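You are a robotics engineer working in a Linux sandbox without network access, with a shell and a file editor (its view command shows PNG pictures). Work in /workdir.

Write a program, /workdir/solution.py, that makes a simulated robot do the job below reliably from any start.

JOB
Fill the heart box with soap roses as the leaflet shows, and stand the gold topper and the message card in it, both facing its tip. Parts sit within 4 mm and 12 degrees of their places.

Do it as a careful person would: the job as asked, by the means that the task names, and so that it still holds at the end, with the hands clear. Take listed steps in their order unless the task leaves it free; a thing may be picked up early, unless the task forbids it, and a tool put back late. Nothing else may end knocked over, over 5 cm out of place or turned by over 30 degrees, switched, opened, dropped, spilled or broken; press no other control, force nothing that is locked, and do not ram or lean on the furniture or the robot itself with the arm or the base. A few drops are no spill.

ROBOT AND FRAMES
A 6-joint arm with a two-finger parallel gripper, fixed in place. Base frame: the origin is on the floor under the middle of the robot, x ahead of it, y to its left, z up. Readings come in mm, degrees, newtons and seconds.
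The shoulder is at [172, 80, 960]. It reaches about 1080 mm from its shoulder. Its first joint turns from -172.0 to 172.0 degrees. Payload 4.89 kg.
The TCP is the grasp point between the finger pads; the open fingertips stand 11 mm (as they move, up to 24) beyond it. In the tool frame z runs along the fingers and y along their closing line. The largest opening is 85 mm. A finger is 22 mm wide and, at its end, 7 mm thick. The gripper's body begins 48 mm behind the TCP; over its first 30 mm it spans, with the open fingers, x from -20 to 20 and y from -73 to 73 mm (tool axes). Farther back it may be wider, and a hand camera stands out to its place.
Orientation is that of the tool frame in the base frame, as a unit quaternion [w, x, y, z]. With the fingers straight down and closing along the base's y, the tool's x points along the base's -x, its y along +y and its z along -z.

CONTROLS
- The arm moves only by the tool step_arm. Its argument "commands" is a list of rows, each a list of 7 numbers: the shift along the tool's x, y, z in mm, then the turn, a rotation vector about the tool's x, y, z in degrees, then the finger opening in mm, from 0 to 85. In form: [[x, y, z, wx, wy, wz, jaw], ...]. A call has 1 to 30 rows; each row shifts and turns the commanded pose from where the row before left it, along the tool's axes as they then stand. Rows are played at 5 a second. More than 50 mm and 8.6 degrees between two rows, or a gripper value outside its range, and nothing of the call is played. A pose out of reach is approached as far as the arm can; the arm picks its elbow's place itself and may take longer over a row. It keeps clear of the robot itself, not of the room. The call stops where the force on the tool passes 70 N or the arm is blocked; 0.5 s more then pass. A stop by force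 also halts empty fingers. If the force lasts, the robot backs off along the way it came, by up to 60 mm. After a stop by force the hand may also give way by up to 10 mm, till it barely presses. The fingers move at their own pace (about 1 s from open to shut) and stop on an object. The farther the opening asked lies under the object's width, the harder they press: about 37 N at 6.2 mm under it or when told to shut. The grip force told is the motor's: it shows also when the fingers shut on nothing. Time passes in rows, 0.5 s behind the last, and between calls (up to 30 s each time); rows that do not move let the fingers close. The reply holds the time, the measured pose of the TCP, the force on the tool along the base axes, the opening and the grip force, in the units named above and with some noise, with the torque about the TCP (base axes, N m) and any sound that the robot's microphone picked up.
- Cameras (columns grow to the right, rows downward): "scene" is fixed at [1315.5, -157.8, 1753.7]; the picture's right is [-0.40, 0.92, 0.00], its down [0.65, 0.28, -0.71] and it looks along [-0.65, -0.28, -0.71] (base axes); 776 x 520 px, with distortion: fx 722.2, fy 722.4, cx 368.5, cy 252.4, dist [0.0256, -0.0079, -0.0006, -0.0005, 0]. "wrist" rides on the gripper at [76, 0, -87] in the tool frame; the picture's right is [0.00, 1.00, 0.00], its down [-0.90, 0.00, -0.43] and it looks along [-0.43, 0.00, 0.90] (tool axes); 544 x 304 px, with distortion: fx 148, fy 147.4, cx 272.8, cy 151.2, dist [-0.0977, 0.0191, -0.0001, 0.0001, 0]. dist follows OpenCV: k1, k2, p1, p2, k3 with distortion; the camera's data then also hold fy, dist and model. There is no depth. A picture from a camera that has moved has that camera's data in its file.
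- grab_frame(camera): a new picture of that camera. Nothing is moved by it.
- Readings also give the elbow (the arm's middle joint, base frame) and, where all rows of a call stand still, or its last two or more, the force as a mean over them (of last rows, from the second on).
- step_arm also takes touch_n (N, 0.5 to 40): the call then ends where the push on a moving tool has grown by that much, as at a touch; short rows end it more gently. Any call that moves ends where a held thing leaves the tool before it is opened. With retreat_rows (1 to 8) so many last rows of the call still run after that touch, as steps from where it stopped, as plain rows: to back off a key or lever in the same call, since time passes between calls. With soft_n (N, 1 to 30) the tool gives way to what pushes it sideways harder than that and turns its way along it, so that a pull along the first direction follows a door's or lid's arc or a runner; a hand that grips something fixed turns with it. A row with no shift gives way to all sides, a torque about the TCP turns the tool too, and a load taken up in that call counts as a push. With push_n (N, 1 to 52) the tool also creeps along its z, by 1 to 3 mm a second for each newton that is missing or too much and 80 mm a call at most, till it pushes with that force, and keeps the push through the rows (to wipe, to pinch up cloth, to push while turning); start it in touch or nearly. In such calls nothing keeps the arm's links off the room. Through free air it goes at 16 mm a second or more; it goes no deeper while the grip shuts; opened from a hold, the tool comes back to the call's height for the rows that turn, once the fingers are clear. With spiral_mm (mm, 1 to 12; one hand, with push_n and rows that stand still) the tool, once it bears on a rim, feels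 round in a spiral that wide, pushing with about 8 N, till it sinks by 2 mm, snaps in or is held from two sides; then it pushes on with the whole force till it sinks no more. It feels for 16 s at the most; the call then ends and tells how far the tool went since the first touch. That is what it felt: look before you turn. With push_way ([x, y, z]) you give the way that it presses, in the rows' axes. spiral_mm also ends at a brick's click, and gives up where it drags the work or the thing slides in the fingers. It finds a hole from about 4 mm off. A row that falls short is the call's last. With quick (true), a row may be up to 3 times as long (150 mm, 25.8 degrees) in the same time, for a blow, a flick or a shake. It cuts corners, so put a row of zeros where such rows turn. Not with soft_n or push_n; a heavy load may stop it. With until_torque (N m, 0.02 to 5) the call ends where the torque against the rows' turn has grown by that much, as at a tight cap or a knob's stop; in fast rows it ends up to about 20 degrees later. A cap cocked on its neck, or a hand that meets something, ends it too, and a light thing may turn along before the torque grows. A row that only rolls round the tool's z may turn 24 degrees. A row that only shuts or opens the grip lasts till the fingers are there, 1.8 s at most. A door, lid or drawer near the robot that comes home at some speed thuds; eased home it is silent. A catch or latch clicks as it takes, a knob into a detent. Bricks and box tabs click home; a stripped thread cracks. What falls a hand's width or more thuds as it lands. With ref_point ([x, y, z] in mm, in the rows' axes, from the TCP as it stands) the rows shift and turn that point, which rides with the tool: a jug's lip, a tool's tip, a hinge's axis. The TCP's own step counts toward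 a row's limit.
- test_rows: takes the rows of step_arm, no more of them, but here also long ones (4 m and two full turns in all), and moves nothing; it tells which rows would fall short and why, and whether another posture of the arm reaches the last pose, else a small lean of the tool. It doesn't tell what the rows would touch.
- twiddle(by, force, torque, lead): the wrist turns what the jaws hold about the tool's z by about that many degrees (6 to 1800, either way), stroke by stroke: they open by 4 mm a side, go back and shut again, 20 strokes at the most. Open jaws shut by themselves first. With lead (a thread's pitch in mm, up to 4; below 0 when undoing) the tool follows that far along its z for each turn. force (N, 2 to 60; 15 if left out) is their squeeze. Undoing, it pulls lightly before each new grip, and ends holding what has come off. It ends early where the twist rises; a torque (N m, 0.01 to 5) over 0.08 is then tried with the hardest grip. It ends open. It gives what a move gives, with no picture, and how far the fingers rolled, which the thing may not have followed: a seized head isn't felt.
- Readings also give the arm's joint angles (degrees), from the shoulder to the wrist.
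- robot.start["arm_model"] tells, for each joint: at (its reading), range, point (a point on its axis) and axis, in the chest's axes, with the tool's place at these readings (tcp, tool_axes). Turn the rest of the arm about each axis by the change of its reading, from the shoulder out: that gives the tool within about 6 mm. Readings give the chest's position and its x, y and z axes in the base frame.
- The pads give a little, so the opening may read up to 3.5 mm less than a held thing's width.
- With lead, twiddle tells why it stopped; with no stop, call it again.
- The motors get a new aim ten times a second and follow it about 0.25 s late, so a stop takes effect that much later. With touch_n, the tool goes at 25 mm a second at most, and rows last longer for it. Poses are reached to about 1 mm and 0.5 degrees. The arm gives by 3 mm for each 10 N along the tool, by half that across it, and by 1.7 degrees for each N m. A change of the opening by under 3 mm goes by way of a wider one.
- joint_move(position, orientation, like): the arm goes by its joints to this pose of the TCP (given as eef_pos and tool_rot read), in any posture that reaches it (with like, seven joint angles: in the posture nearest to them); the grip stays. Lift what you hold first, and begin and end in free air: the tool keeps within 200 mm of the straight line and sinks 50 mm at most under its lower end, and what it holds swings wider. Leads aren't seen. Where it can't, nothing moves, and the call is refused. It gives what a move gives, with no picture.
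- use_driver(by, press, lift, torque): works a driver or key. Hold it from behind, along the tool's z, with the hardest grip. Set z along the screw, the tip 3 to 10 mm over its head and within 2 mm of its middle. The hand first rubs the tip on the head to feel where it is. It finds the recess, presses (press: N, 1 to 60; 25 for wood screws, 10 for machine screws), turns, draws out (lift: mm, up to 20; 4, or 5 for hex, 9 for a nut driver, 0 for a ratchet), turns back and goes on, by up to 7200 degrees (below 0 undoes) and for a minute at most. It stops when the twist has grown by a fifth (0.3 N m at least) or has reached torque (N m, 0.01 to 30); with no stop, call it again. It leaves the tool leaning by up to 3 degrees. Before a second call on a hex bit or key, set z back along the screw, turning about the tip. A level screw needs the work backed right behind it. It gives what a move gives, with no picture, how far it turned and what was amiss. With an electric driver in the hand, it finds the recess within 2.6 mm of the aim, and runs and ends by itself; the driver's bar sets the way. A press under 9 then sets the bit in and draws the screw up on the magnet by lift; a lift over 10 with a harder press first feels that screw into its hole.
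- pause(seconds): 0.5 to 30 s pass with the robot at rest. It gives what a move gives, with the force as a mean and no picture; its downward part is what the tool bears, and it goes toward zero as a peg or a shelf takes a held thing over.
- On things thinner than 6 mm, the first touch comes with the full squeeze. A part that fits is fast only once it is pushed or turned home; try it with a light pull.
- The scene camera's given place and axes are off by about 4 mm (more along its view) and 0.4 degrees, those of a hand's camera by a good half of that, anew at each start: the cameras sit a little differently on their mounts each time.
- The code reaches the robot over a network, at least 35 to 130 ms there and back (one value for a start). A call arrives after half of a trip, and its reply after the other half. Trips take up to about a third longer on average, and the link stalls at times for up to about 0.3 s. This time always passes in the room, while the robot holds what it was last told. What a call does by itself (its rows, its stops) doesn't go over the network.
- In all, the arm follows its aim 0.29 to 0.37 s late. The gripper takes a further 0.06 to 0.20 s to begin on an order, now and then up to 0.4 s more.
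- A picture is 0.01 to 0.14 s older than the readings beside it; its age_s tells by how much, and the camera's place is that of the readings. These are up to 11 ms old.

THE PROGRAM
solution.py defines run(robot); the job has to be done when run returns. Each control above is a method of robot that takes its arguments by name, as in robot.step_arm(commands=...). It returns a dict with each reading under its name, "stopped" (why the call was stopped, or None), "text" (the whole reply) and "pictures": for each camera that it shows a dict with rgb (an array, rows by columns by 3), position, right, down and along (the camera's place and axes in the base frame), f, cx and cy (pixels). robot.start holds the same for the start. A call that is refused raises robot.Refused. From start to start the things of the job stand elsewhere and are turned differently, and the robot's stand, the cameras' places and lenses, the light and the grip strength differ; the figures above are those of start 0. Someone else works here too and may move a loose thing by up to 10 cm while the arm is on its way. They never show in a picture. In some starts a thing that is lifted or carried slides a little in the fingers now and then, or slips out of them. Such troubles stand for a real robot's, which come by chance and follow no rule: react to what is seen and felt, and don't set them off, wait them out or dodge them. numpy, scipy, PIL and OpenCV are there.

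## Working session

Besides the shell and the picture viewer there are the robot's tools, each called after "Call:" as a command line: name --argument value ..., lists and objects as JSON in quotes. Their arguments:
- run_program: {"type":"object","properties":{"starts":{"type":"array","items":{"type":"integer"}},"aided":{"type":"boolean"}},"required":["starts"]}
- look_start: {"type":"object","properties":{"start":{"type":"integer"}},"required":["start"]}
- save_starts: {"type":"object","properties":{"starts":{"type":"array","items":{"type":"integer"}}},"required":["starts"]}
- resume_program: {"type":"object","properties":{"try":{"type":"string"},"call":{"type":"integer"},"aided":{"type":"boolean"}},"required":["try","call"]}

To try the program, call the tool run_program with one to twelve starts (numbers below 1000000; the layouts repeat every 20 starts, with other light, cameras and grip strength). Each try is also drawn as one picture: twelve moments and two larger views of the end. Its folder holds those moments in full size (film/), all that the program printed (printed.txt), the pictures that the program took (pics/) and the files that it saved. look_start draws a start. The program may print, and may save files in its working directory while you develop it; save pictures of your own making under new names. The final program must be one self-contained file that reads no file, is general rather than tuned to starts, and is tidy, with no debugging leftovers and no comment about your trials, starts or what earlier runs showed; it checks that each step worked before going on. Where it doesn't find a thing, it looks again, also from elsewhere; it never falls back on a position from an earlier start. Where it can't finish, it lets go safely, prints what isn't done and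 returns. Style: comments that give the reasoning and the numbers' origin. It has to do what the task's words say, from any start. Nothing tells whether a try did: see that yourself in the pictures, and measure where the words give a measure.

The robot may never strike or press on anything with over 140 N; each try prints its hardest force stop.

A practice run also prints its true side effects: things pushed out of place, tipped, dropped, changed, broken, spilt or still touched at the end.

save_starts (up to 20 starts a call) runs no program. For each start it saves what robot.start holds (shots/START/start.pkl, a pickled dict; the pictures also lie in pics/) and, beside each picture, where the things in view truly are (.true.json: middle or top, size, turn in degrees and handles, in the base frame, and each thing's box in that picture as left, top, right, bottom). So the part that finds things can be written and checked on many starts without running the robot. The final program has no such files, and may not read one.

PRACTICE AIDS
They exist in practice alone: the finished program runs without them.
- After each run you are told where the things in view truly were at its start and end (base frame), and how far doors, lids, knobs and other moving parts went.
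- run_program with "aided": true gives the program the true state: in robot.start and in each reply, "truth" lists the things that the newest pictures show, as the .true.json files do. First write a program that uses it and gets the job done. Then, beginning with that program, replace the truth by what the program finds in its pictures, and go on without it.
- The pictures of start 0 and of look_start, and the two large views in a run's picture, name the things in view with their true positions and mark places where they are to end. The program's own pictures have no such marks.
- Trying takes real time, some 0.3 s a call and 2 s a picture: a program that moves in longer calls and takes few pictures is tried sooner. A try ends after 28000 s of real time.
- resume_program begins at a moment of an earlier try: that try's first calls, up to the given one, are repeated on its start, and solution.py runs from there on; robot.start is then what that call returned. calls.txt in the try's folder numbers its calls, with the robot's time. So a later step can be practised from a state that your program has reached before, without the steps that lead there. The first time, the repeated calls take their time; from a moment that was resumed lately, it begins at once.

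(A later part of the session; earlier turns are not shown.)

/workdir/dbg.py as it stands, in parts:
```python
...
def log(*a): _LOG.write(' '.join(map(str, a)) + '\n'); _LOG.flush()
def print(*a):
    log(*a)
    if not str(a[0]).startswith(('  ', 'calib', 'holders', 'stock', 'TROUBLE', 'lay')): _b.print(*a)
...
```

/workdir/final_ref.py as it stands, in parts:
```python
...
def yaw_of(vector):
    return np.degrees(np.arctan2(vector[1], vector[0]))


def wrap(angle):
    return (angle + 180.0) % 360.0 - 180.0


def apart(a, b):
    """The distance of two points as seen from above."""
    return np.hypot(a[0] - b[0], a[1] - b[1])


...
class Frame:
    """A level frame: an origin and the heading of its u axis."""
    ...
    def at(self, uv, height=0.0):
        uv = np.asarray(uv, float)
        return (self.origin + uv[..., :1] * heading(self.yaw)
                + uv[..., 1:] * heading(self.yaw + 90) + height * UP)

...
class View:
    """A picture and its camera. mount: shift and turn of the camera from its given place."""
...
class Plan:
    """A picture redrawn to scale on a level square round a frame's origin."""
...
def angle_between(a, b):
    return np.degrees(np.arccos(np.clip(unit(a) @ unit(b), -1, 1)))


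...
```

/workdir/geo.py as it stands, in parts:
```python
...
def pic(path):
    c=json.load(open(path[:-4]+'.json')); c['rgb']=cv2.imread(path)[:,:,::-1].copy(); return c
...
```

Call:
run_program --starts '[54,55,56,57,58,59,60,61,62,63,64,65]'

```text
start 54: the program ran to its end; ended at 688 s after 478 calls; force stops 0; side effects: none; picture: runs/025_start54/film.png
truly, at the start (base frame, mm): red soap rose middle [700.0, -580.0, 776.0], turned 180.0 degrees; red soap rose middle [816.0, -580.0, 776.0], turned 180.0 degrees; red soap rose middle [758.0, -522.0, 776.0], turned 180.0 degrees; pink soap rose middle [758.0, -580.0, 776.0], turned 180.0 degrees; red soap rose middle [700.0, -464.0, 776.0], turned 180.0 degrees; pink soap rose middle [816.0, -522.0, 776.0], turned 180.0 degrees; red soap rose middle [816.0, -464.0, 776.0], turned 180.0 degrees; red soap rose middle [262.0, -580.0, 776.0], turned 180.0 degrees; pink soap rose middle [320.0, -580.0, 776.0], turned 180.0 degrees; white soap rose middle [700.0, -522.0, 776.0], turned 180.0 degrees; pink soap rose middle [262.0, -522.0, 776.0], turned 180.0 degrees; red soap rose middle [204.0, -580.0, 776.0], turned 180.0 degrees; red soap rose middle [204.0, -522.0, 776.0], turned 180.0 degrees; pink soap rose middle [262.0, -464.0, 776.0], turned 180.0 degrees; red soap rose middle [320.0, -464.0, 776.0], turned 180.0 degrees; red soap rose middle [204.0, -464.0, 776.0], turned 180.0 degrees
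truly, at the end (base frame, mm): red soap rose middle [602.0, -531.0, 796.0], turned 180.0 degrees; red soap rose middle [508.0, -389.0, 796.0], turned 180.0 degrees; red soap rose middle [601.0, -483.0, 796.0], turned 180.0 degrees; pink soap rose middle [460.0, -482.0, 796.0], turned 179.0 degrees; red soap rose middle [554.0, -577.0, 796.0], turned -135.0 degrees; pink soap rose middle [507.0, -436.0, 796.0], turned 179.0 degrees; red soap rose middle [413.0, -482.0, 796.0], turned 180.0 degrees; red soap rose middle [555.0, -435.0, 796.0], turned 180.0 degrees; pink soap rose middle [554.0, -529.0, 796.0], turned 179.0 degrees; white soap rose middle [507.0, -483.0, 796.0], turned 180.0 degrees; pink soap rose middle [460.0, -529.0, 796.0], turned 180.0 degrees; red soap rose middle [460.0, -435.0, 796.0], turned 180.0 degrees; red soap rose middle [413.0, -529.0, 796.0], turned -180.0 degrees; pink soap rose middle [554.0, -483.0, 796.0], turned 120.0 degrees; red soap rose middle [507.0, -530.0, 796.0], turned -120.0 degrees; red soap rose middle [460.0, -577.0, 796.0], turned -180.0 degrees
felt -0.6
felt -0.6
enter 16 try 1
The box is filled as the leaflet shows.

start 55: the program ran to its end; ended at 699 s after 482 calls; force stops 0; side effects: none; picture: runs/025_start55/film.png
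truly, at the start (base frame, mm): red soap rose middle [700.0, -580.0, 776.0], turned 180.0 degrees; red soap rose middle [816.0, -580.0, 776.0], turned 180.0 degrees; red soap rose middle [758.0, -522.0, 776.0], turned 180.0 degrees; pink soap rose middle [758.0, -580.0, 776.0], turned 180.0 degrees; red soap rose middle [700.0, -464.0, 776.0], turned 180.0 degrees; pink soap rose middle [816.0, -522.0, 776.0], turned 180.0 degrees; red soap rose middle [816.0, -464.0, 776.0], turned 180.0 degrees; red soap rose middle [262.0, -580.0, 776.0], turned 180.0 degrees; pink soap rose middle [320.0, -580.0, 776.0], turned 180.0 degrees; white soap rose middle [700.0, -522.0, 776.0], turned 180.0 degrees; pink soap rose middle [262.0, -522.0, 776.0], turned 180.0 degrees; red soap rose middle [204.0, -580.0, 776.0], turned 180.0 degrees; red soap rose middle [204.0, -522.0, 776.0], turned 180.0 degrees; pink soap rose middle [262.0, -464.0, 776.0], turned 180.0 degrees; red soap rose middle [320.0, -464.0, 776.0], turned 180.0 degrees; red soap rose middle [204.0, -464.0, 776.0], turned 180.0 degrees
truly, at the end (base frame, mm): red soap rose middle [604.0, -529.0, 796.0], turned -180.0 degrees; red soap rose middle [510.0, -387.0, 796.0], turned -180.0 degrees; red soap rose middle [604.0, -482.0, 796.0], turned 180.0 degrees; pink soap rose middle [463.0, -482.0, 796.0], turned -180.0 degrees; red soap rose middle [557.0, -576.0, 796.0], turned 120.0 degrees; pink soap rose middle [510.0, -435.0, 796.0], turned -180.0 degrees; red soap rose middle [416.0, -482.0, 796.0], turned -180.0 degrees; red soap rose middle [557.0, -435.0, 796.0], turned 164.0 degrees; pink soap rose middle [557.0, -529.0, 796.0], turned -180.0 degrees; white soap rose middle [510.0, -482.0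, 796.0], turned -180.0 degrees; pink soap rose middle [463.0, -529.0, 796.0], turned -180.0 degrees; red soap rose middle [463.0, -435.0, 796.0], turned -180.0 degrees; red soap rose middle [416.0, -529.0, 796.0], turned -180.0 degrees; pink soap rose middle [557.0, -482.0, 796.0], turned 120.0 degrees; red soap rose middle [510.0, -529.0, 796.0], turned -120.0 degrees; red soap rose middle [463.0, -576.0, 796.0], turned -180.0 degrees
felt 0.0
The box is filled as the leaflet shows.

start 56: the program ran to its end; ended at 1590 s after 1087 calls; force stops 0; side effects: none; picture: runs/025_start56/film.png
truly, at the start (base frame, mm): red soap rose middle [700.0, -580.0, 776.0], turned 180.0 degrees; red soap rose middle [816.0, -580.0, 776.0], turned 180.0 degrees; red soap rose middle [758.0, -522.0, 776.0], turned 180.0 degrees; pink soap rose middle [758.0, -580.0, 776.0], turned 180.0 degrees; red soap rose middle [700.0, -464.0, 776.0], turned 180.0 degrees; pink soap rose middle [816.0, -522.0, 776.0], turned 180.0 degrees; red soap rose middle [816.0, -464.0, 776.0], turned 180.0 degrees; red soap rose middle [262.0, -580.0, 776.0], turned 180.0 degrees; pink soap rose middle [320.0, -580.0, 776.0], turned 180.0 degrees; white soap rose middle [700.0, -522.0, 776.0], turned 180.0 degrees; pink soap rose middle [262.0, -522.0, 776.0], turned 180.0 degrees; red soap rose middle [204.0, -580.0, 776.0], turned 180.0 degrees; red soap rose middle [204.0, -522.0, 776.0], turned 180.0 degrees; pink soap rose middle [262.0, -464.0, 776.0], turned 180.0 degrees; red soap rose middle [320.0, -464.0, 776.0], turned 180.0 degrees; red soap rose middle [204.0, -464.0, 776.0], turned 180.0 degrees
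truly, at the end (base frame, mm): red soap rose middle [601.0, -526.0, 796.0], turned -180.0 degrees; red soap rose middle [505.0, -386.0, 796.0], turned -179.0 degrees; red soap rose middle [600.0, -480.0, 796.0], turned -179.0 degrees; pink soap rose middle [459.0, -481.0, 796.0], turned -179.0 degrees; red soap rose middle [554.0, -574.0, 796.0], turned -134.0 degrees; pink soap rose middle [506.0, -434.0, 796.0], turned -179.0 degrees; red soap rose middle [412.0, -482.0, 796.0], turned -180.0 degrees; red soap rose middle [553.0, -433.0, 796.0], turned 165.0 degrees; pink soap rose middle [554.0, -527.0, 796.0], turned -179.0 degrees; white soap rose middle [506.0, -480.0, 796.0], turned -179.0 degrees; pink soap rose middle [460.0, -527.0, 796.0], turned -179.0 degrees; red soap rose middle [459.0, -434.0, 796.0], turned -180.0 degrees; red soap rose middle [413.0, -528.0, 796.0], turned -179.0 degrees; pink soap rose middle [553.0, -480.0, 796.0], turned 121.0 degrees; red soap rose middle [507.0, -527.0, 796.0], turned -119.0 degrees; red soap rose middle [461.0, -575.0, 796.0], turned -179.0 degrees
felt 0.1
felt 0.1
enter 16 try 1
enter 17 try 8
binds [-0.1 -0.4  0.9] [-0.02  0.04 -0.01]
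binds [ 0.1 -0.2 -0.1] [-0.01  0.01 -0.01]
binds [-0.8 -0.3  1.3] [0.02 0.03 0.  ]
seat 17 short 16.0 swung 16.4
pressed -4.8
the topper: it isn't seated
MISSING Counter({'topper': 1})
MISSING Counter({'topper': 1})
MISSING Counter({'topper': 1})
the topper: it wasn't found
MISSING Counter({'topper': 1})
MISSING Counter({'topper': 1})
MISSING Counter({'topper': 1})
the topper: it wasn't found
MISSING Counter({'topper': 1})
MISSING Counter({'topper': 1})
MISSING Counter({'topper': 1})
the topper: it wasn't found
MISSING Counter({'topper': 1})
MISSING Counter({'topper': 1})
MISSING Counter({'topper': 1})
the topper: it wasn't found
MISSING Counter({'topper': 1})
MISSING Counter({'topper': 1})
MISSING Counter({'topper': 1})
the topper: it wasn't found
MISSING Counter({'topper': 1})
MISSING Counter({'topper': 1})
MISSING Counter({'topper': 1})
the topper: it wasn't found
MISSING Counter({'topper': 1})
MISSING Counter({'topper': 1})
MISSING Counter({'topper': 1})
the topper: it wasn't found
the topper: it wasn't found
MISSING Counter({'topper': 1})
MISSING Counter({'topper': 1})
MISSING Counter({'topper': 1})
the topper: it wasn't found
MISSING Counter({'topper': 1})
MISSING Counter({'topper': 1})
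MISSING Counter({'topper': 1})
the topper: it wasn't found
MISSING Counter({'topper': 1})
MISSING Counter({'topper': 1})
MISSING Counter({'topper': 1})
the topper: it wasn't found
MISSING Counter({'topper': 1})
MISSING Counter({'topper': 1})
MISSING Counter({'topper': 1})
the topper: it wasn't found
MISSING Counter({'topper': 1})
MISSING Counter({'topper': 1})
MISSING Counter({'topper': 1})
the topper: it wasn't found
MISSING Counter({'topper': 1})
MISSING Counter({'topper': 1})
MISSING Counter({'topper': 1})
the topper: it wasn't found
MISSING Counter({'topper': 1})
MISSING Counter({'topper': 1})
MISSING Counter({'topper': 1})
the topper: it wasn't found
Not done: the topper

start 57: the program ran to its end; ended at 684 s after 456 calls; force stops 0; side effects: none; picture: runs/025_start57/film.png
truly, at the start (base frame, mm): red soap rose middle [700.0, -580.0, 776.0], turned 180.0 degrees; red soap rose middle [816.0, -580.0, 776.0], turned 180.0 degrees; red soap rose middle [758.0, -522.0, 776.0], turned 180.0 degrees; pink soap rose middle [758.0, -580.0, 776.0], turned 180.0 degrees; red soap rose middle [700.0, -464.0, 776.0], turned 180.0 degrees; pink soap rose middle [816.0, -522.0, 776.0], turned 180.0 degrees; red soap rose middle [816.0, -464.0, 776.0], turned 180.0 degrees; red soap rose middle [262.0, -580.0, 776.0], turned 180.0 degrees; pink soap rose middle [320.0, -580.0, 776.0], turned 180.0 degrees; white soap rose middle [700.0, -522.0, 776.0], turned 180.0 degrees; pink soap rose middle [262.0, -522.0, 776.0], turned 180.0 degrees; red soap rose middle [204.0, -580.0, 776.0], turned 180.0 degrees; red soap rose middle [204.0, -522.0, 776.0], turned 180.0 degrees; pink soap rose middle [262.0, -464.0, 776.0], turned 180.0 degrees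; red soap rose middle [320.0, -464.0, 776.0], turned 180.0 degrees; red soap rose middle [204.0, -464.0, 776.0], turned 180.0 degrees
truly, at the end (base frame, mm): red soap rose middle [601.0, -529.0, 796.0], turned 179.0 degrees; red soap rose middle [508.0, -388.0, 796.0], turned 179.0 degrees; red soap rose middle [601.0, -483.0, 796.0], turned 180.0 degrees; pink soap rose middle [460.0, -481.0, 796.0], turned 179.0 degrees; red soap rose middle [553.0, -576.0, 796.0], turned 120.0 degrees; pink soap rose middle [507.0, -435.0, 796.0], turned 179.0 degrees; red soap rose middle [413.0, -529.0, 796.0], turned -180.0 degrees; red soap rose middle [554.0, -435.0, 796.0], turned 164.0 degrees; pink soap rose middle [554.0, -530.0, 796.0], turned 179.0 degrees; white soap rose middle [507.0, -482.0, 796.0], turned 179.0 degrees; pink soap rose middle [460.0, -529.0, 796.0], turned 179.0 degrees; red soap rose middle [460.0, -435.0, 796.0], turned 179.0 degrees; red soap rose middle [413.0, -482.0, 796.0], turned 180.0 degrees; pink soap rose middle [554.0, -483.0, 796.0], turned 119.0 degrees; red soap rose middle [507.0, -529.0, 796.0], turned -120.0 degrees; red soap rose middle [459.0, -576.0, 796.0], turned 180.0 degrees
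felt 0.3
The box is filled as the leaflet shows.

start 58: the program ran to its end; ended at 695 s after 493 calls; force stops 0; side effects: none; picture: runs/025_start58/film.png
truly, at the start (base frame, mm): red soap rose middle [700.0, -580.0, 776.0], turned 180.0 degrees; red soap rose middle [816.0, -580.0, 776.0], turned 180.0 degrees; red soap rose middle [758.0, -522.0, 776.0], turned 180.0 degrees; pink soap rose middle [758.0, -580.0, 776.0], turned 180.0 degrees; red soap rose middle [700.0, -464.0, 776.0], turned 180.0 degrees; pink soap rose middle [816.0, -522.0, 776.0], turned 180.0 degrees; red soap rose middle [816.0, -464.0, 776.0], turned 180.0 degrees; red soap rose middle [262.0, -580.0, 776.0], turned 180.0 degrees; pink soap rose middle [320.0, -580.0, 776.0], turned 180.0 degrees; white soap rose middle [700.0, -522.0, 776.0], turned 180.0 degrees; pink soap rose middle [262.0, -522.0, 776.0], turned 180.0 degrees; red soap rose middle [204.0, -580.0, 776.0], turned 180.0 degrees; red soap rose middle [204.0, -522.0, 776.0], turned 180.0 degrees; pink soap rose middle [262.0, -464.0, 776.0], turned 180.0 degrees; red soap rose middle [320.0, -464.0, 776.0], turned 180.0 degrees; red soap rose middle [204.0, -464.0, 776.0], turned 180.0 degrees
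truly, at the end (base frame, mm): red soap rose middle [600.0, -525.0, 796.0], turned -180.0 degrees; red soap rose middle [504.0, -384.0, 796.0], turned 180.0 degrees; red soap rose middle [599.0, -477.0, 796.0], turned -180.0 degrees; pink soap rose middle [458.0, -479.0, 796.0], turned -179.0 degrees; red soap rose middle [553.0, -571.0, 796.0], turned 121.0 degrees; pink soap rose middle [505.0, -432.0, 796.0], turned -179.0 degrees; red soap rose middle [411.0, -479.0, 796.0], turned -180.0 degrees; red soap rose middle [552.0, -431.0, 796.0], turned 164.0 degrees; pink soap rose middle [553.0, -525.0, 796.0], turned -180.0 degrees; white soap rose middle [505.0, -479.0, 796.0], turned -179.0 degrees; pink soap rose middle [459.0, -526.0, 796.0], turned 135.0 degrees; red soap rose middle [458.0, -432.0, 796.0], turned -180.0 degrees; red soap rose middle [412.0, -527.0, 796.0], turned -180.0 degrees; pink soap rose middle [552.0, -478.0, 796.0], turned 120.0 degrees; red soap rose middle [506.0, -526.0, 796.0], turned -120.0 degrees; red soap rose middle [459.0, -573.0, 796.0], turned -180.0 degrees
felt -0.1
enter 17 try 2
The box is filled as the leaflet shows.

start 59: the program ran to its end; ended at 1452 s after 984 calls; force stops 0; side effects: none; picture: runs/025_start59/film.png
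truly, at the start (base frame, mm): red soap rose middle [700.0, -580.0, 776.0], turned 180.0 degrees; red soap rose middle [816.0, -580.0, 776.0], turned 180.0 degrees; red soap rose middle [758.0, -522.0, 776.0], turned 180.0 degrees; pink soap rose middle [758.0, -580.0, 776.0], turned 180.0 degrees; red soap rose middle [700.0, -464.0, 776.0], turned 180.0 degrees; pink soap rose middle [816.0, -522.0, 776.0], turned 180.0 degrees; red soap rose middle [816.0, -464.0, 776.0], turned 180.0 degrees; red soap rose middle [262.0, -580.0, 776.0], turned 180.0 degrees; pink soap rose middle [320.0, -580.0, 776.0], turned 180.0 degrees; white soap rose middle [700.0, -522.0, 776.0], turned 180.0 degrees; pink soap rose middle [262.0, -522.0, 776.0], turned 180.0 degrees; red soap rose middle [204.0, -580.0, 776.0], turned 180.0 degrees; red soap rose middle [204.0, -522.0, 776.0], turned 180.0 degrees; pink soap rose middle [262.0, -464.0, 776.0], turned 180.0 degrees; red soap rose middle [320.0, -464.0, 776.0], turned 180.0 degrees; red soap rose middle [204.0, -464.0, 776.0], turned 180.0 degrees
truly, at the end (base frame, mm): red soap rose middle [596.0, -527.0, 796.0], turned 180.0 degrees; red soap rose middle [501.0, -387.0, 796.0], turned 180.0 degrees; red soap rose middle [596.0, -481.0, 796.0], turned -180.0 degrees; pink soap rose middle [455.0, -482.0, 796.0], turned 180.0 degrees; red soap rose middle [549.0, -574.0, 796.0], turned 120.0 degrees; pink soap rose middle [502.0, -434.0, 796.0], turned 180.0 degrees; red soap rose middle [408.0, -481.0, 796.0], turned 180.0 degrees; red soap rose middle [549.0, -435.0, 796.0], turned 165.0 degrees; pink soap rose middle [549.0, -528.0, 796.0], turned 180.0 degrees; white soap rose middle [502.0, -482.0, 796.0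], turned 180.0 degrees; pink soap rose middle [455.0, -528.0, 796.0], turned 135.0 degrees; red soap rose middle [455.0, -434.0, 796.0], turned 180.0 degrees; red soap rose middle [408.0, -528.0, 796.0], turned 180.0 degrees; pink soap rose middle [549.0, -481.0, 796.0], turned 120.0 degrees; red soap rose middle [502.0, -528.0, 796.0], turned -120.0 degrees; red soap rose middle [455.0, -575.0, 796.0], turned 180.0 degrees
binds [ 0.2 -0.1  0.7] [-0.03  0.02 -0.01]
binds [ 0.6 -0.4  0.7] [-0.01  0.   -0.03]
binds [ 0.6 -0.5  1.2] [ 0.   -0.04  0.01]
seat 12 short 2.2 swung 17.9
felt -0.3
the topper: it wouldn't go in
the topper: the fingers closed to 0.0 mm, which doesn't fit the part
the topper: the fingers closed to 0.0 mm, which doesn't fit the part
the topper: the fingers closed to 0.0 mm, which doesn't fit the part
the topper: the fingers closed to 0.0 mm, which doesn't fit the part
the topper: the fingers closed to 0.0 mm, which doesn't fit the part
the topper: the fingers closed to 0.0 mm, which doesn't fit the part
the topper: the fingers closed to 0.2 mm, which doesn't fit the part
the topper: the fingers closed to 0.0 mm, which doesn't fit the part
the topper: the fingers closed to 0.0 mm, which doesn't fit the part
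the topper: the fingers closed to 0.0 mm, which doesn't fit the part
the topper: the fingers closed to 0.1 mm, which doesn't fit the part
the topper: the fingers closed to 0.1 mm, which doesn't fit the part
the topper: the fingers closed to 0.1 mm, which doesn't fit the part
the topper: the fingers closed to 0.0 mm, which doesn't fit the part
the topper: the fingers closed to 0.0 mm, which doesn't fit the part
Not done: the topper

start 60: the program ran to its end; ended at 663 s after 437 calls; force stops 0; side effects: none; picture: runs/025_start60/film.png
truly, at the start (base frame, mm): red soap rose middle [700.0, -580.0, 776.0], turned 180.0 degrees; red soap rose middle [816.0, -580.0, 776.0], turned 180.0 degrees; red soap rose middle [758.0, -522.0, 776.0], turned 180.0 degrees; pink soap rose middle [758.0, -580.0, 776.0], turned 180.0 degrees; red soap rose middle [700.0, -464.0, 776.0], turned 180.0 degrees; pink soap rose middle [816.0, -522.0, 776.0], turned 180.0 degrees; red soap rose middle [816.0, -464.0, 776.0], turned 180.0 degrees; red soap rose middle [262.0, -580.0, 776.0], turned 180.0 degrees; pink soap rose middle [320.0, -580.0, 776.0], turned 180.0 degrees; white soap rose middle [700.0, -522.0, 776.0], turned 180.0 degrees; pink soap rose middle [262.0, -522.0, 776.0], turned 180.0 degrees; red soap rose middle [204.0, -580.0, 776.0], turned 180.0 degrees; red soap rose middle [204.0, -522.0, 776.0], turned 180.0 degrees; pink soap rose middle [262.0, -464.0, 776.0], turned 180.0 degrees; red soap rose middle [320.0, -464.0, 776.0], turned 180.0 degrees; red soap rose middle [204.0, -464.0, 776.0], turned 180.0 degrees
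truly, at the end (base frame, mm): red soap rose middle [603.0, -528.0, 796.0], turned -180.0 degrees; red soap rose middle [506.0, -388.0, 796.0], turned -180.0 degrees; red soap rose middle [602.0, -481.0, 796.0], turned -179.0 degrees; pink soap rose middle [461.0, -483.0, 796.0], turned -179.0 degrees; red soap rose middle [556.0, -575.0, 796.0], turned 121.0 degrees; pink soap rose middle [507.0, -436.0, 796.0], turned -179.0 degrees; red soap rose middle [414.0, -484.0, 796.0], turned -180.0 degrees; red soap rose middle [554.0, -434.0, 796.0], turned 165.0 degrees; pink soap rose middle [556.0, -529.0, 796.0], turned -179.0 degrees; white soap rose middle [508.0, -483.0, 796.0], turned -179.0 degrees; pink soap rose middle [462.0, -531.0, 796.0], turned 135.0 degrees; red soap rose middle [460.0, -436.0, 796.0], turned -180.0 degrees; red soap rose middle [415.0, -531.0, 796.0], turned -179.0 degrees; pink soap rose middle [555.0, -482.0, 796.0], turned 121.0 degrees; red soap rose middle [509.0, -529.0, 796.0], turned -119.0 degrees; red soap rose middle [462.0, -577.0, 796.0], turned -179.0 degrees
felt -0.1
The box is filled as the leaflet shows.

start 61: the program ran to its end; ended at 758 s after 524 calls; force stops 0; side effects: none; picture: runs/025_start61/film.png
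truly, at the start (base frame, mm): red soap rose middle [700.0, -580.0, 776.0], turned 180.0 degrees; red soap rose middle [816.0, -580.0, 776.0], turned 180.0 degrees; red soap rose middle [758.0, -522.0, 776.0], turned 180.0 degrees; pink soap rose middle [758.0, -580.0, 776.0], turned 180.0 degrees; red soap rose middle [700.0, -464.0, 776.0], turned 180.0 degrees; pink soap rose middle [816.0, -522.0, 776.0], turned 180.0 degrees; red soap rose middle [816.0, -464.0, 776.0], turned 180.0 degrees; red soap rose middle [262.0, -580.0, 776.0], turned 180.0 degrees; pink soap rose middle [320.0, -580.0, 776.0], turned 180.0 degrees; white soap rose middle [700.0, -522.0, 776.0], turned 180.0 degrees; pink soap rose middle [262.0, -522.0, 776.0], turned 180.0 degrees; red soap rose middle [204.0, -580.0, 776.0], turned 180.0 degrees; red soap rose middle [204.0, -522.0, 776.0], turned 180.0 degrees; pink soap rose middle [262.0, -464.0, 776.0], turned 180.0 degrees; red soap rose middle [320.0, -464.0, 776.0], turned 180.0 degrees; red soap rose middle [204.0, -464.0, 776.0], turned 180.0 degrees
truly, at the end (base frame, mm): red soap rose middle [603.0, -525.0, 796.0], turned -180.0 degrees; red soap rose middle [507.0, -385.0, 796.0], turned -180.0 degrees; red soap rose middle [603.0, -478.0, 796.0], turned 180.0 degrees; pink soap rose middle [462.0, -480.0, 796.0], turned -179.0 degrees; red soap rose middle [557.0, -572.0, 796.0], turned 120.0 degrees; pink soap rose middle [508.0, -433.0, 796.0], turned 180.0 degrees; red soap rose middle [415.0, -528.0, 796.0], turned -179.0 degrees; red soap rose middle [555.0, -431.0, 796.0], turned 180.0 degrees; pink soap rose middle [557.0, -526.0, 796.0], turned -179.0 degrees; white soap rose middle [509.0, -479.0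, 796.0], turned -179.0 degrees; pink soap rose middle [462.0, -527.0, 796.0], turned 180.0 degrees; red soap rose middle [461.0, -433.0, 796.0], turned -180.0 degrees; red soap rose middle [415.0, -480.0, 796.0], turned -180.0 degrees; pink soap rose middle [556.0, -478.0, 796.0], turned 120.0 degrees; red soap rose middle [509.0, -526.0, 796.0], turned -120.0 degrees; red soap rose middle [463.0, -573.0, 796.0], turned -179.0 degrees
binds [ 0.9 -0.2  0.9] [ 0.02  0.   -0.02]
binds [ 0.9 -0.2  0.6] [-0.01  0.01 -0.02]
binds [ 0.1 -0.3  0.8] [ 0.   -0.03 -0.01]
seat 3 short 2.9 swung 3.6
pressed -0.1
binds [-0.4 -0.3  1.1] [ 0.01 -0.02 -0.01]
binds [ 0.7 -0.6  0.8] [-0.01 -0.01 -0.03]
seat 12 short 1.9 swung 9.7
felt 2.3
felt 0.4
enter 16 try 3
The box is filled as the leaflet shows.

start 62: the program ran to its end; ended at 713 s after 474 calls; force stops 0; side effects: none; picture: runs/025_start62/film.png
truly, at the start (base frame, mm): red soap rose middle [700.0, -580.0, 776.0], turned 180.0 degrees; red soap rose middle [816.0, -580.0, 776.0], turned 180.0 degrees; red soap rose middle [758.0, -522.0, 776.0], turned 180.0 degrees; pink soap rose middle [758.0, -580.0, 776.0], turned 180.0 degrees; red soap rose middle [700.0, -464.0, 776.0], turned 180.0 degrees; pink soap rose middle [816.0, -522.0, 776.0], turned 180.0 degrees; red soap rose middle [816.0, -464.0, 776.0], turned 180.0 degrees; red soap rose middle [262.0, -580.0, 776.0], turned 180.0 degrees; pink soap rose middle [320.0, -580.0, 776.0], turned 180.0 degrees; white soap rose middle [700.0, -522.0, 776.0], turned 180.0 degrees; pink soap rose middle [262.0, -522.0, 776.0], turned 180.0 degrees; red soap rose middle [204.0, -580.0, 776.0], turned 180.0 degrees; red soap rose middle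 [204.0, -522.0, 776.0], turned 180.0 degrees; pink soap rose middle [262.0, -464.0, 776.0], turned 180.0 degrees; red soap rose middle [320.0, -464.0, 776.0], turned 180.0 degrees; red soap rose middle [204.0, -464.0, 776.0], turned 180.0 degrees
truly, at the end (base frame, mm): red soap rose middle [601.0, -522.0, 796.0], turned -179.0 degrees; red soap rose middle [505.0, -383.0, 796.0], turned -180.0 degrees; red soap rose middle [600.0, -476.0, 796.0], turned -180.0 degrees; pink soap rose middle [459.0, -478.0, 796.0], turned -180.0 degrees; red soap rose middle [555.0, -570.0, 796.0], turned -135.0 degrees; pink soap rose middle [506.0, -430.0, 796.0], turned 135.0 degrees; red soap rose middle [412.0, -478.0, 796.0], turned -180.0 degrees; red soap rose middle [553.0, -429.0, 796.0], turned 165.0 degrees; pink soap rose middle [554.0, -523.0, 796.0], turned -180.0 degrees; white soap rose middle [507.0, -477.0, 796.0], turned -180.0 degrees; pink soap rose middle [460.0, -524.0, 796.0], turned -180.0 degrees; red soap rose middle [459.0, -431.0, 796.0], turned -179.0 degrees; red soap rose middle [413.0, -525.0, 796.0], turned -179.0 degrees; pink soap rose middle [553.0, -477.0, 796.0], turned 120.0 degrees; red soap rose middle [507.0, -524.0, 796.0], turned -119.0 degrees; red soap rose middle [461.0, -571.0, 796.0], turned -179.0 degrees
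MISSING Counter({'topper': 1})
felt -0.1
The box is filled as the leaflet shows.

start 63: the program ran to its end; ended at 736 s after 510 calls; force stops 0; side effects: none; picture: runs/025_start63/film.png
truly, at the start (base frame, mm): red soap rose middle [700.0, -580.0, 776.0], turned 180.0 degrees; red soap rose middle [816.0, -580.0, 776.0], turned 180.0 degrees; red soap rose middle [758.0, -522.0, 776.0], turned 180.0 degrees; pink soap rose middle [758.0, -580.0, 776.0], turned 180.0 degrees; red soap rose middle [700.0, -464.0, 776.0], turned 180.0 degrees; pink soap rose middle [816.0, -522.0, 776.0], turned 180.0 degrees; red soap rose middle [816.0, -464.0, 776.0], turned 180.0 degrees; red soap rose middle [262.0, -580.0, 776.0], turned 180.0 degrees; pink soap rose middle [320.0, -580.0, 776.0], turned 180.0 degrees; white soap rose middle [700.0, -522.0, 776.0], turned 180.0 degrees; pink soap rose middle [262.0, -522.0, 776.0], turned 180.0 degrees; red soap rose middle [204.0, -580.0, 776.0], turned 180.0 degrees; red soap rose middle [204.0, -522.0, 776.0], turned 180.0 degrees; pink soap rose middle [262.0, -464.0, 776.0], turned 180.0 degrees; red soap rose middle [320.0, -464.0, 776.0], turned 180.0 degrees; red soap rose middle [204.0, -464.0, 776.0], turned 180.0 degrees
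truly, at the end (base frame, mm): red soap rose middle [596.0, -525.0, 796.0], turned -180.0 degrees; red soap rose middle [502.0, -384.0, 796.0], turned 180.0 degrees; red soap rose middle [596.0, -478.0, 796.0], turned 180.0 degrees; pink soap rose middle [455.0, -479.0, 796.0], turned -180.0 degrees; red soap rose middle [549.0, -573.0, 796.0], turned 121.0 degrees; pink soap rose middle [502.0, -431.0, 796.0], turned -180.0 degrees; red soap rose middle [409.0, -478.0, 796.0], turned 180.0 degrees; red soap rose middle [549.0, -431.0, 796.0], turned 165.0 degrees; pink soap rose middle [549.0, -525.0, 796.0], turned 180.0 degrees; white soap rose middle [502.0, -478.0, 796.0], turned -180.0 degrees; pink soap rose middle [455.0, -526.0, 796.0], turned -180.0 degrees; red soap rose middle [455.0, -431.0, 796.0], turned 179.0 degrees; red soap rose middle [408.0, -525.0, 796.0], turned 180.0 degrees; pink soap rose middle [549.0, -478.0, 796.0], turned 120.0 degrees; red soap rose middle [502.0, -525.0, 796.0], turned -119.0 degrees; red soap rose middle [455.0, -572.0, 796.0], turned -180.0 degrees
enter 3 try 1
seat 3 short -0.9 swung 5.5
seat 9 short 0.4 swung 5.9
felt -0.7
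The box is filled as the leaflet shows.

start 64: the program ran to its end; ended at 645 s after 448 calls; force stops 0; side effects: none; picture: runs/025_start64/film.png
truly, at the start (base frame, mm): red soap rose middle [700.0, -580.0, 776.0], turned 180.0 degrees; red soap rose middle [816.0, -580.0, 776.0], turned 180.0 degrees; red soap rose middle [758.0, -522.0, 776.0], turned 180.0 degrees; pink soap rose middle [758.0, -580.0, 776.0], turned 180.0 degrees; red soap rose middle [700.0, -464.0, 776.0], turned 180.0 degrees; pink soap rose middle [816.0, -522.0, 776.0], turned 180.0 degrees; red soap rose middle [816.0, -464.0, 776.0], turned 180.0 degrees; red soap rose middle [262.0, -580.0, 776.0], turned 180.0 degrees; pink soap rose middle [320.0, -580.0, 776.0], turned 180.0 degrees; white soap rose middle [700.0, -522.0, 776.0], turned 180.0 degrees; pink soap rose middle [262.0, -522.0, 776.0], turned 180.0 degrees; red soap rose middle [204.0, -580.0, 776.0], turned 180.0 degrees; red soap rose middle [204.0, -522.0, 776.0], turned 180.0 degrees; pink soap rose middle [262.0, -464.0, 776.0], turned 180.0 degrees; red soap rose middle [320.0, -464.0, 776.0], turned 180.0 degrees; red soap rose middle [204.0, -464.0, 776.0], turned 180.0 degrees
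truly, at the end (base frame, mm): red soap rose middle [600.0, -523.0, 796.0], turned -180.0 degrees; red soap rose middle [506.0, -382.0, 796.0], turned -180.0 degrees; red soap rose middle [600.0, -475.0, 796.0], turned -180.0 degrees; pink soap rose middle [459.0, -477.0, 796.0], turned -179.0 degrees; red soap rose middle [554.0, -569.0, 796.0], turned 120.0 degrees; pink soap rose middle [506.0, -430.0, 796.0], turned -180.0 degrees; red soap rose middle [412.0, -477.0, 796.0], turned -180.0 degrees; red soap rose middle [553.0, -429.0, 796.0], turned 164.0 degrees; pink soap rose middle [553.0, -523.0, 796.0], turned -180.0 degrees; white soap rose middle [506.0, -477.0, 796.0], turned -180.0 degrees; pink soap rose middle [459.0, -523.0, 796.0], turned -180.0 degrees; red soap rose middle [459.0, -429.0, 796.0], turned -180.0 degrees; red soap rose middle [412.0, -523.0, 796.0], turned -180.0 degrees; pink soap rose middle [553.0, -476.0, 796.0], turned 120.0 degrees; red soap rose middle [506.0, -523.0, 796.0], turned -120.0 degrees; red soap rose middle [460.0, -570.0, 796.0], turned -180.0 degrees
seat 7 short -0.5 swung 5.3
felt 0.2
The box is filled as the leaflet shows.

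start 65: the program ran to its end; ended at 665 s after 475 calls; force stops 0; side effects: none; picture: runs/025_start65/film.png
truly, at the start (base frame, mm): red soap rose middle [700.0, -580.0, 776.0], turned 180.0 degrees; red soap rose middle [816.0, -580.0, 776.0], turned 180.0 degrees; red soap rose middle [758.0, -522.0, 776.0], turned 180.0 degrees; pink soap rose middle [758.0, -580.0, 776.0], turned 180.0 degrees; red soap rose middle [700.0, -464.0, 776.0], turned 180.0 degrees; pink soap rose middle [816.0, -522.0, 776.0], turned 180.0 degrees; red soap rose middle [816.0, -464.0, 776.0], turned 180.0 degrees; red soap rose middle [262.0, -580.0, 776.0], turned 180.0 degrees; pink soap rose middle [320.0, -580.0, 776.0], turned 180.0 degrees; white soap rose middle [700.0, -522.0, 776.0], turned 180.0 degrees; pink soap rose middle [262.0, -522.0, 776.0], turned 180.0 degrees; red soap rose middle [204.0, -580.0, 776.0], turned 180.0 degrees; red soap rose middle [204.0, -522.0, 776.0], turned 180.0 degrees; pink soap rose middle [262.0, -464.0, 776.0], turned 180.0 degrees; red soap rose middle [320.0, -464.0, 776.0], turned 180.0 degrees; red soap rose middle [204.0, -464.0, 776.0], turned 180.0 degrees
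truly, at the end (base frame, mm): red soap rose middle [596.0, -526.0, 796.0], turned -180.0 degrees; red soap rose middle [502.0, -385.0, 796.0], turned 180.0 degrees; red soap rose middle [596.0, -479.0, 796.0], turned 180.0 degrees; pink soap rose middle [455.0, -480.0, 796.0], turned 180.0 degrees; red soap rose middle [549.0, -573.0, 796.0], turned 119.0 degrees; pink soap rose middle [502.0, -432.0, 796.0], turned 180.0 degrees; red soap rose middle [408.0, -480.0, 796.0], turned -180.0 degrees; red soap rose middle [549.0, -433.0, 796.0], turned 165.0 degrees; pink soap rose middle [549.0, -526.0, 796.0], turned -180.0 degrees; white soap rose middle [502.0, -480.0, 796.0], turned 180.0 degrees; pink soap rose middle [455.0, -527.0, 796.0], turned -180.0 degrees; red soap rose middle [455.0, -433.0, 796.0], turned 180.0 degrees; red soap rose middle [408.0, -527.0, 796.0], turned -180.0 degrees; pink soap rose middle [549.0, -479.0, 796.0], turned 120.0 degrees; red soap rose middle [502.0, -527.0, 796.0], turned -120.0 degrees; red soap rose middle [455.0, -574.0, 796.0], turned -179.0 degrees
felt -0.1
The box is filled as the leaflet shows.
```

```bash
cd /workdir && for s in 56 59 58; do echo == $s; n=$(grep -n "card in" runs/025_start$s/log.txt | head -1 | cut -d: -f1); tail -n +$n runs/025_start$s/log.txt | grep -v "^   mv\|moved?\|aimed\|holder sc" | head -42 | cut -c1-130; done
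python3 - <<'E'
import cv2,numpy as np
R=[]
for s in (56,59,58):
    im=cv2.imread(f'/workdir/runs/025_start{s}/ends.png'); T=[im[y:y+192,x:x+192] for y in range(0,im.shape[0],192) for x in range(0,1920,192)]
    T=[t for t in T if t.max()>0]; T=T[-7:]; R.append(np.hstack(T))
cv2.imwrite('/workdir/v/e.png',np.clip(np.vstack(R)*1.3,0,255).astype(np.uint8))
E
```

```text
== 56
  card in [-0.59 -0.39 -0.  ]
  short 0.1
  topper score 0.72 Frame(origin=array([ 736.68, -379.96,  844.23]), yaw=-178.0)
  body 0.369
  foot moved [-20.64   0.61   4.6 ]
  hole [ 419.4  -568.98  794.23] [0. 0. 0.] 1
  offered [ 0.5  0.1 -2.9]
  body 0.446
  foot moved [-1.26 -0.38  0.11]
  hole [ 418.68 -569.01  794.23] [0. 0. 0.] 1
  offered [-0.8  0.5 -3.2]
  offered [ 0.4  0.9 -3.2]
  offered [-0.2  0.8 -3.3]
  body 0.435
  foot moved [-0.16  0.14  0.01]
  hole [ 419.39 -569.21  794.23] [ 0.  0. -0.] 1
  offered [-0.5 -0.1 -3. ]
  offered [ 0.1 -0.2 -3.2]
  offered [-0.1 -0.3 -3.4]
  offered [-0.  -0.3  2.6]
  body 0.453
  foot moved [-1.3   0.42  0.09]
  hole [ 419.09 -568.81  794.23] [0. 0. 0.] 1
  offered [-0.1  0.1 -6.1]
enter 17 try 8
binds [-0.1 -0.4  0.9] [-0.02  0.04 -0.01]
binds [ 0.1 -0.2 -0.1] [-0.01  0.01 -0.01]
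binds [-0.8 -0.3  1.3] [0.02 0.03 0.  ]
  short 16.0
seat 17 short 16.0 swung 16.4
pressed -4.8
the topper: it isn't seated
TROUBLE at [ 419.4 -567.9  905.6] None
  box again 0.39 15 [0.14 0.85 0.  ] -0.9 from before [-0.14 -0.85  0.  ] 0.07
  topper score 0.71 Frame(origin=array([ 425.56, -563.26,  864.23]), yaw=-157.0)
  topper at (array([6.6 , 6.39]), 22.1)
  white? [ 206. -581.  801.] 0.01
  white? [ 206. -523.  801.] 0.011
  white? [ 206. -465.  801.] 0.014
  white? [ 264. -581.  801.] 0.006
  white? [ 264. -523.  801.] 0.004
  white? [ 264. -465.  801.] 0.004
== 59
  card in [-2.03  0.86 -0.02]
  short -0.3
  topper score 0.71 Frame(origin=array([ 735.13, -379.39,  844.12]), yaw=-180.0)
  body 0.319
  foot moved [-20.69   0.01   4.77]
  hole [ 413.15 -569.12  794.12] [ 0.  0. -0.] 1
  offered [-0.3  0.8 -2.4]
  body 0.441
  foot moved [-1.44 -0.48  0.13]
  hole [ 413.03 -569.08  794.12] [0. 0. 0.] 1
  offered [ 0.   0.4 -2.8]
  offered [-0.6  0.1 -2.8]
  offered [ 0.5 -0.1 -2.9]
  body 0.406
  foot moved [-0.08  0.35  0.01]
  hole [ 412.91 -569.    794.12] [ 0.  0. -0.] 1
  offered [ 1.  -0.1 -2.7]
  offered [ 0.1 -0.2 -3.1]
  offered [-0.1 -0.3 -2.9]
  offered [-0.4  0.5 -2.8]
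  body 0.383
  foot moved [12.66 -1.15 -2.03]
  hole [ 412.1  -569.62  794.12] [0. 0. 0.] 1
  offered [ 0.2  0.1 -0.6]
  offered [-0.4  0.1 -0.5]
the topper: it wouldn't go in
TROUBLE at [ 410.6 -570.8  893.5] [ 735.13 -379.53  752.12]
  offered [-0.2 -0.2 -0.5]
  offered [ 0.1 -0.8 -0.4]
  offered [-0.8 -0.4 -0.3]
  offered [ 0.   0.1 -0.6]
  offered [ 0.1 -0.6 -0.7]
  offered [ 0.   0.  -0.5]
  offered [-0.4  0.9 -0.5]
  offered [ 0.9 -0.6 -0.6]
  offered [-0.3  0.4 -0.5]
  box again 0.43 16 [ 0.12 -1.45  0.  ] 0.2 from before [-0.12  1.45  0.  ] -0.0
  topper score 0.14 Frame(origin=array([ 399.97, -577.16,  864.12]), yaw=-56.0)
  topper at None
  white? [ 203. -578.  801.] 0.018
  white? [ 203. -520.  801.] 0.018
  white? [ 204. -462.  801.] 0.02
== 58
  card in [ 0.67 -0.22 -0.02]
  short -0.3
  topper score 0.72 Frame(origin=array([ 735.54, -380.56,  844.54]), yaw=-180.0)
  body 0.333
  foot moved [-10.27  -1.73   3.03]
  hole [ 418.21 -568.37  794.54] [-0.  0. -0.] 1
  offered [ 0.1 -0.4 -0.9]
  body 0.398
  foot moved [ 6.67  0.24 -1.81]
  hole [ 418.15 -568.29  794.54] [-0.  0.  0.] 1
  offered [ 0.  -0.  -0.2]
  offered [-0.4  0.7 -7. ]
enter 17 try 2
  short 0.0
  box again 0.39 15 [ 0.93 -0.85  0.  ] -0.4 from before [-0.93  0.85  0.  ] -0.0
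  message 0.95 1.153
  topper score 0.6 Frame(origin=array([ 415.72, -567.95,  864.54]), yaw=-180.0)
  topper at (array([-1.5 , -0.49]), -0.4)
  box again 0.38 15 [-0.19 -0.42  0.  ] -0.5 from before [0.19 0.42 0.  ] 0.09
  white? [ 507. -479.  822.] 0.062
The box is filled as the leaflet shows.
```

View /workdir/v/e.png

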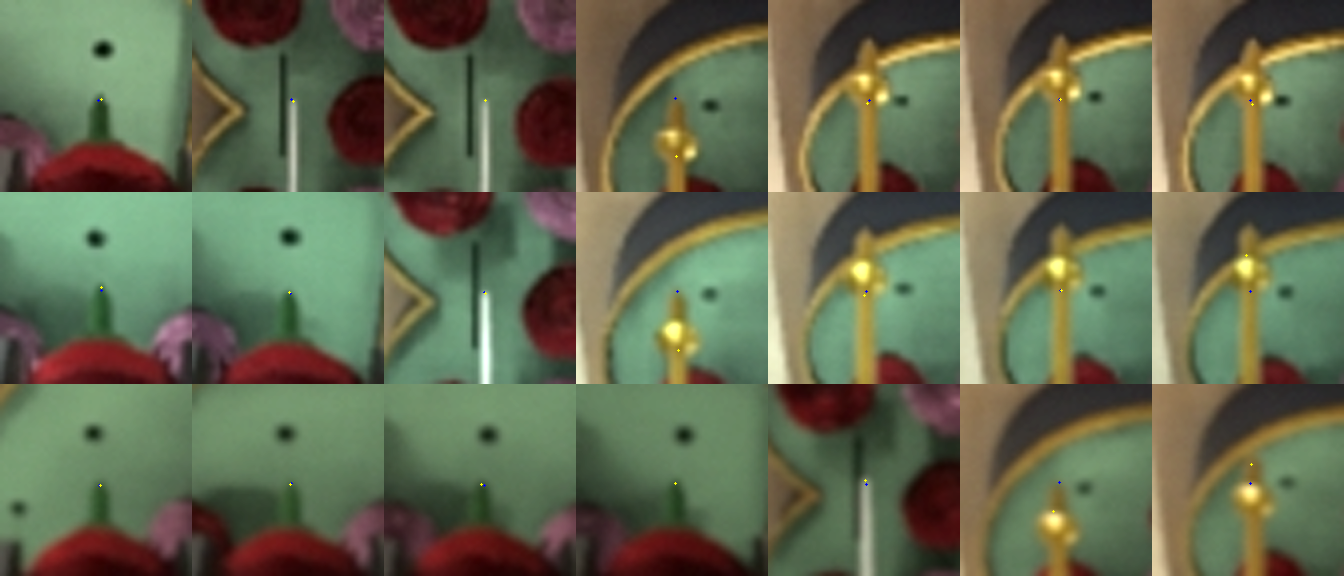

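```bash
cd /workdir && cat > t1.py <<'E'
import glob,re,pickle,numpy as np
from geo import pic
import final_ref as S
from scipy.spatial.transform import Rotation as R
out=[]
for d in sorted(glob.glob('runs/0*_start*')):
    if d[5:8] not in ('009','014','015','016','017','023','025'): continue
    try: l=[x for x in open(d+'/log.txt') if x.startswith('calib')][-1]
    except Exception: continue
    n=list(map(float,re.findall(r'-?\d+\.?\d*',l))); m=np.array(n[:6]); box=S.Frame(np.array(n[6:9]),n[9])
    F=sorted(glob.glob(d+'/pics/*wrist.json'),key=lambda f:int(f.split('/')[-1].split('_')[0]))
    bal=S.FOAM_RGB/np.median(S.Plan(S.View(pic(F[1][:-4]+'png'),m),box,60,2).rgb.reshape(-1,3),0)
    import json
    for f in F[8:]:
        c=json.load(open(f)); G=np.stack([c['right'],c['down'],c['along']],1)
        T=np.array([[0,1,0],[-0.9,0,-0.43],[-0.43,0,0.9]]).T; T/=np.linalg.norm(T,axis=0)
        turn=R.from_matrix(G@np.linalg.inv(T)); place=np.array(c['position'])-turn.apply(S.CAMERA)
        lean=S.angle_between(turn.apply(S.UP),-S.UP); yaw=S.yaw_of(turn.apply([1,0,0]))
        if abs(lean-20)<2 and abs(S.wrap(yaw-180))<8 and S.apart(place,box.at(S.TOPPER_HOLE))<70 and place[2]<945:
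            out.append((f[5:-11].replace('/pics',''),pic(f[:-4]+'png'),m,bal,place,turn.as_quat(),box.origin[2]))
pickle.dump(out,open('T.pkl','wb')); print(len(out),[o[0] for o in out])
E
python3 t1.py; sed -n '/^def find_end/,/^def stray_marks/p' p2.py | head -5
```

```text
39 ['014_start0/517', '014_start1/480', '014_start4/539', '015_start3/496', '015_start4/534', '015_start6/450', '017_start47/631', '017_start48/695', '017_start49/460', '017_start50/479', '017_start51/676', '017_start52/472', '023_start40/497', '023_start41/490', '023_start42/520', '023_start43/489', '023_start44/1000', '023_start45/485', '023_start46/529', '023_start53/559', '025_start54/505', '025_start55/511', '025_start56/522', '025_start56/536', '025_start56/556', '025_start56/582', '025_start57/483', '025_start58/503', '025_start58/514', '025_start59/496', '025_start59/506', '025_start59/521', '025_start59/553', '025_start60/465', '025_start61/548', '025_start62/503', '025_start63/539', '025_start64/476', '025_start65/501']
def find_end(view, root, end, line):
    """The pixel at which a line that runs from root toward end really ends, or None. There its
    last stretch stands out most from its flanks, and what lies beyond it least."""
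    contrast = line.contrast(view.rgb)
    tip, base, inner = view.pixels([end, root, end + unit(root - end) * line.length])
```

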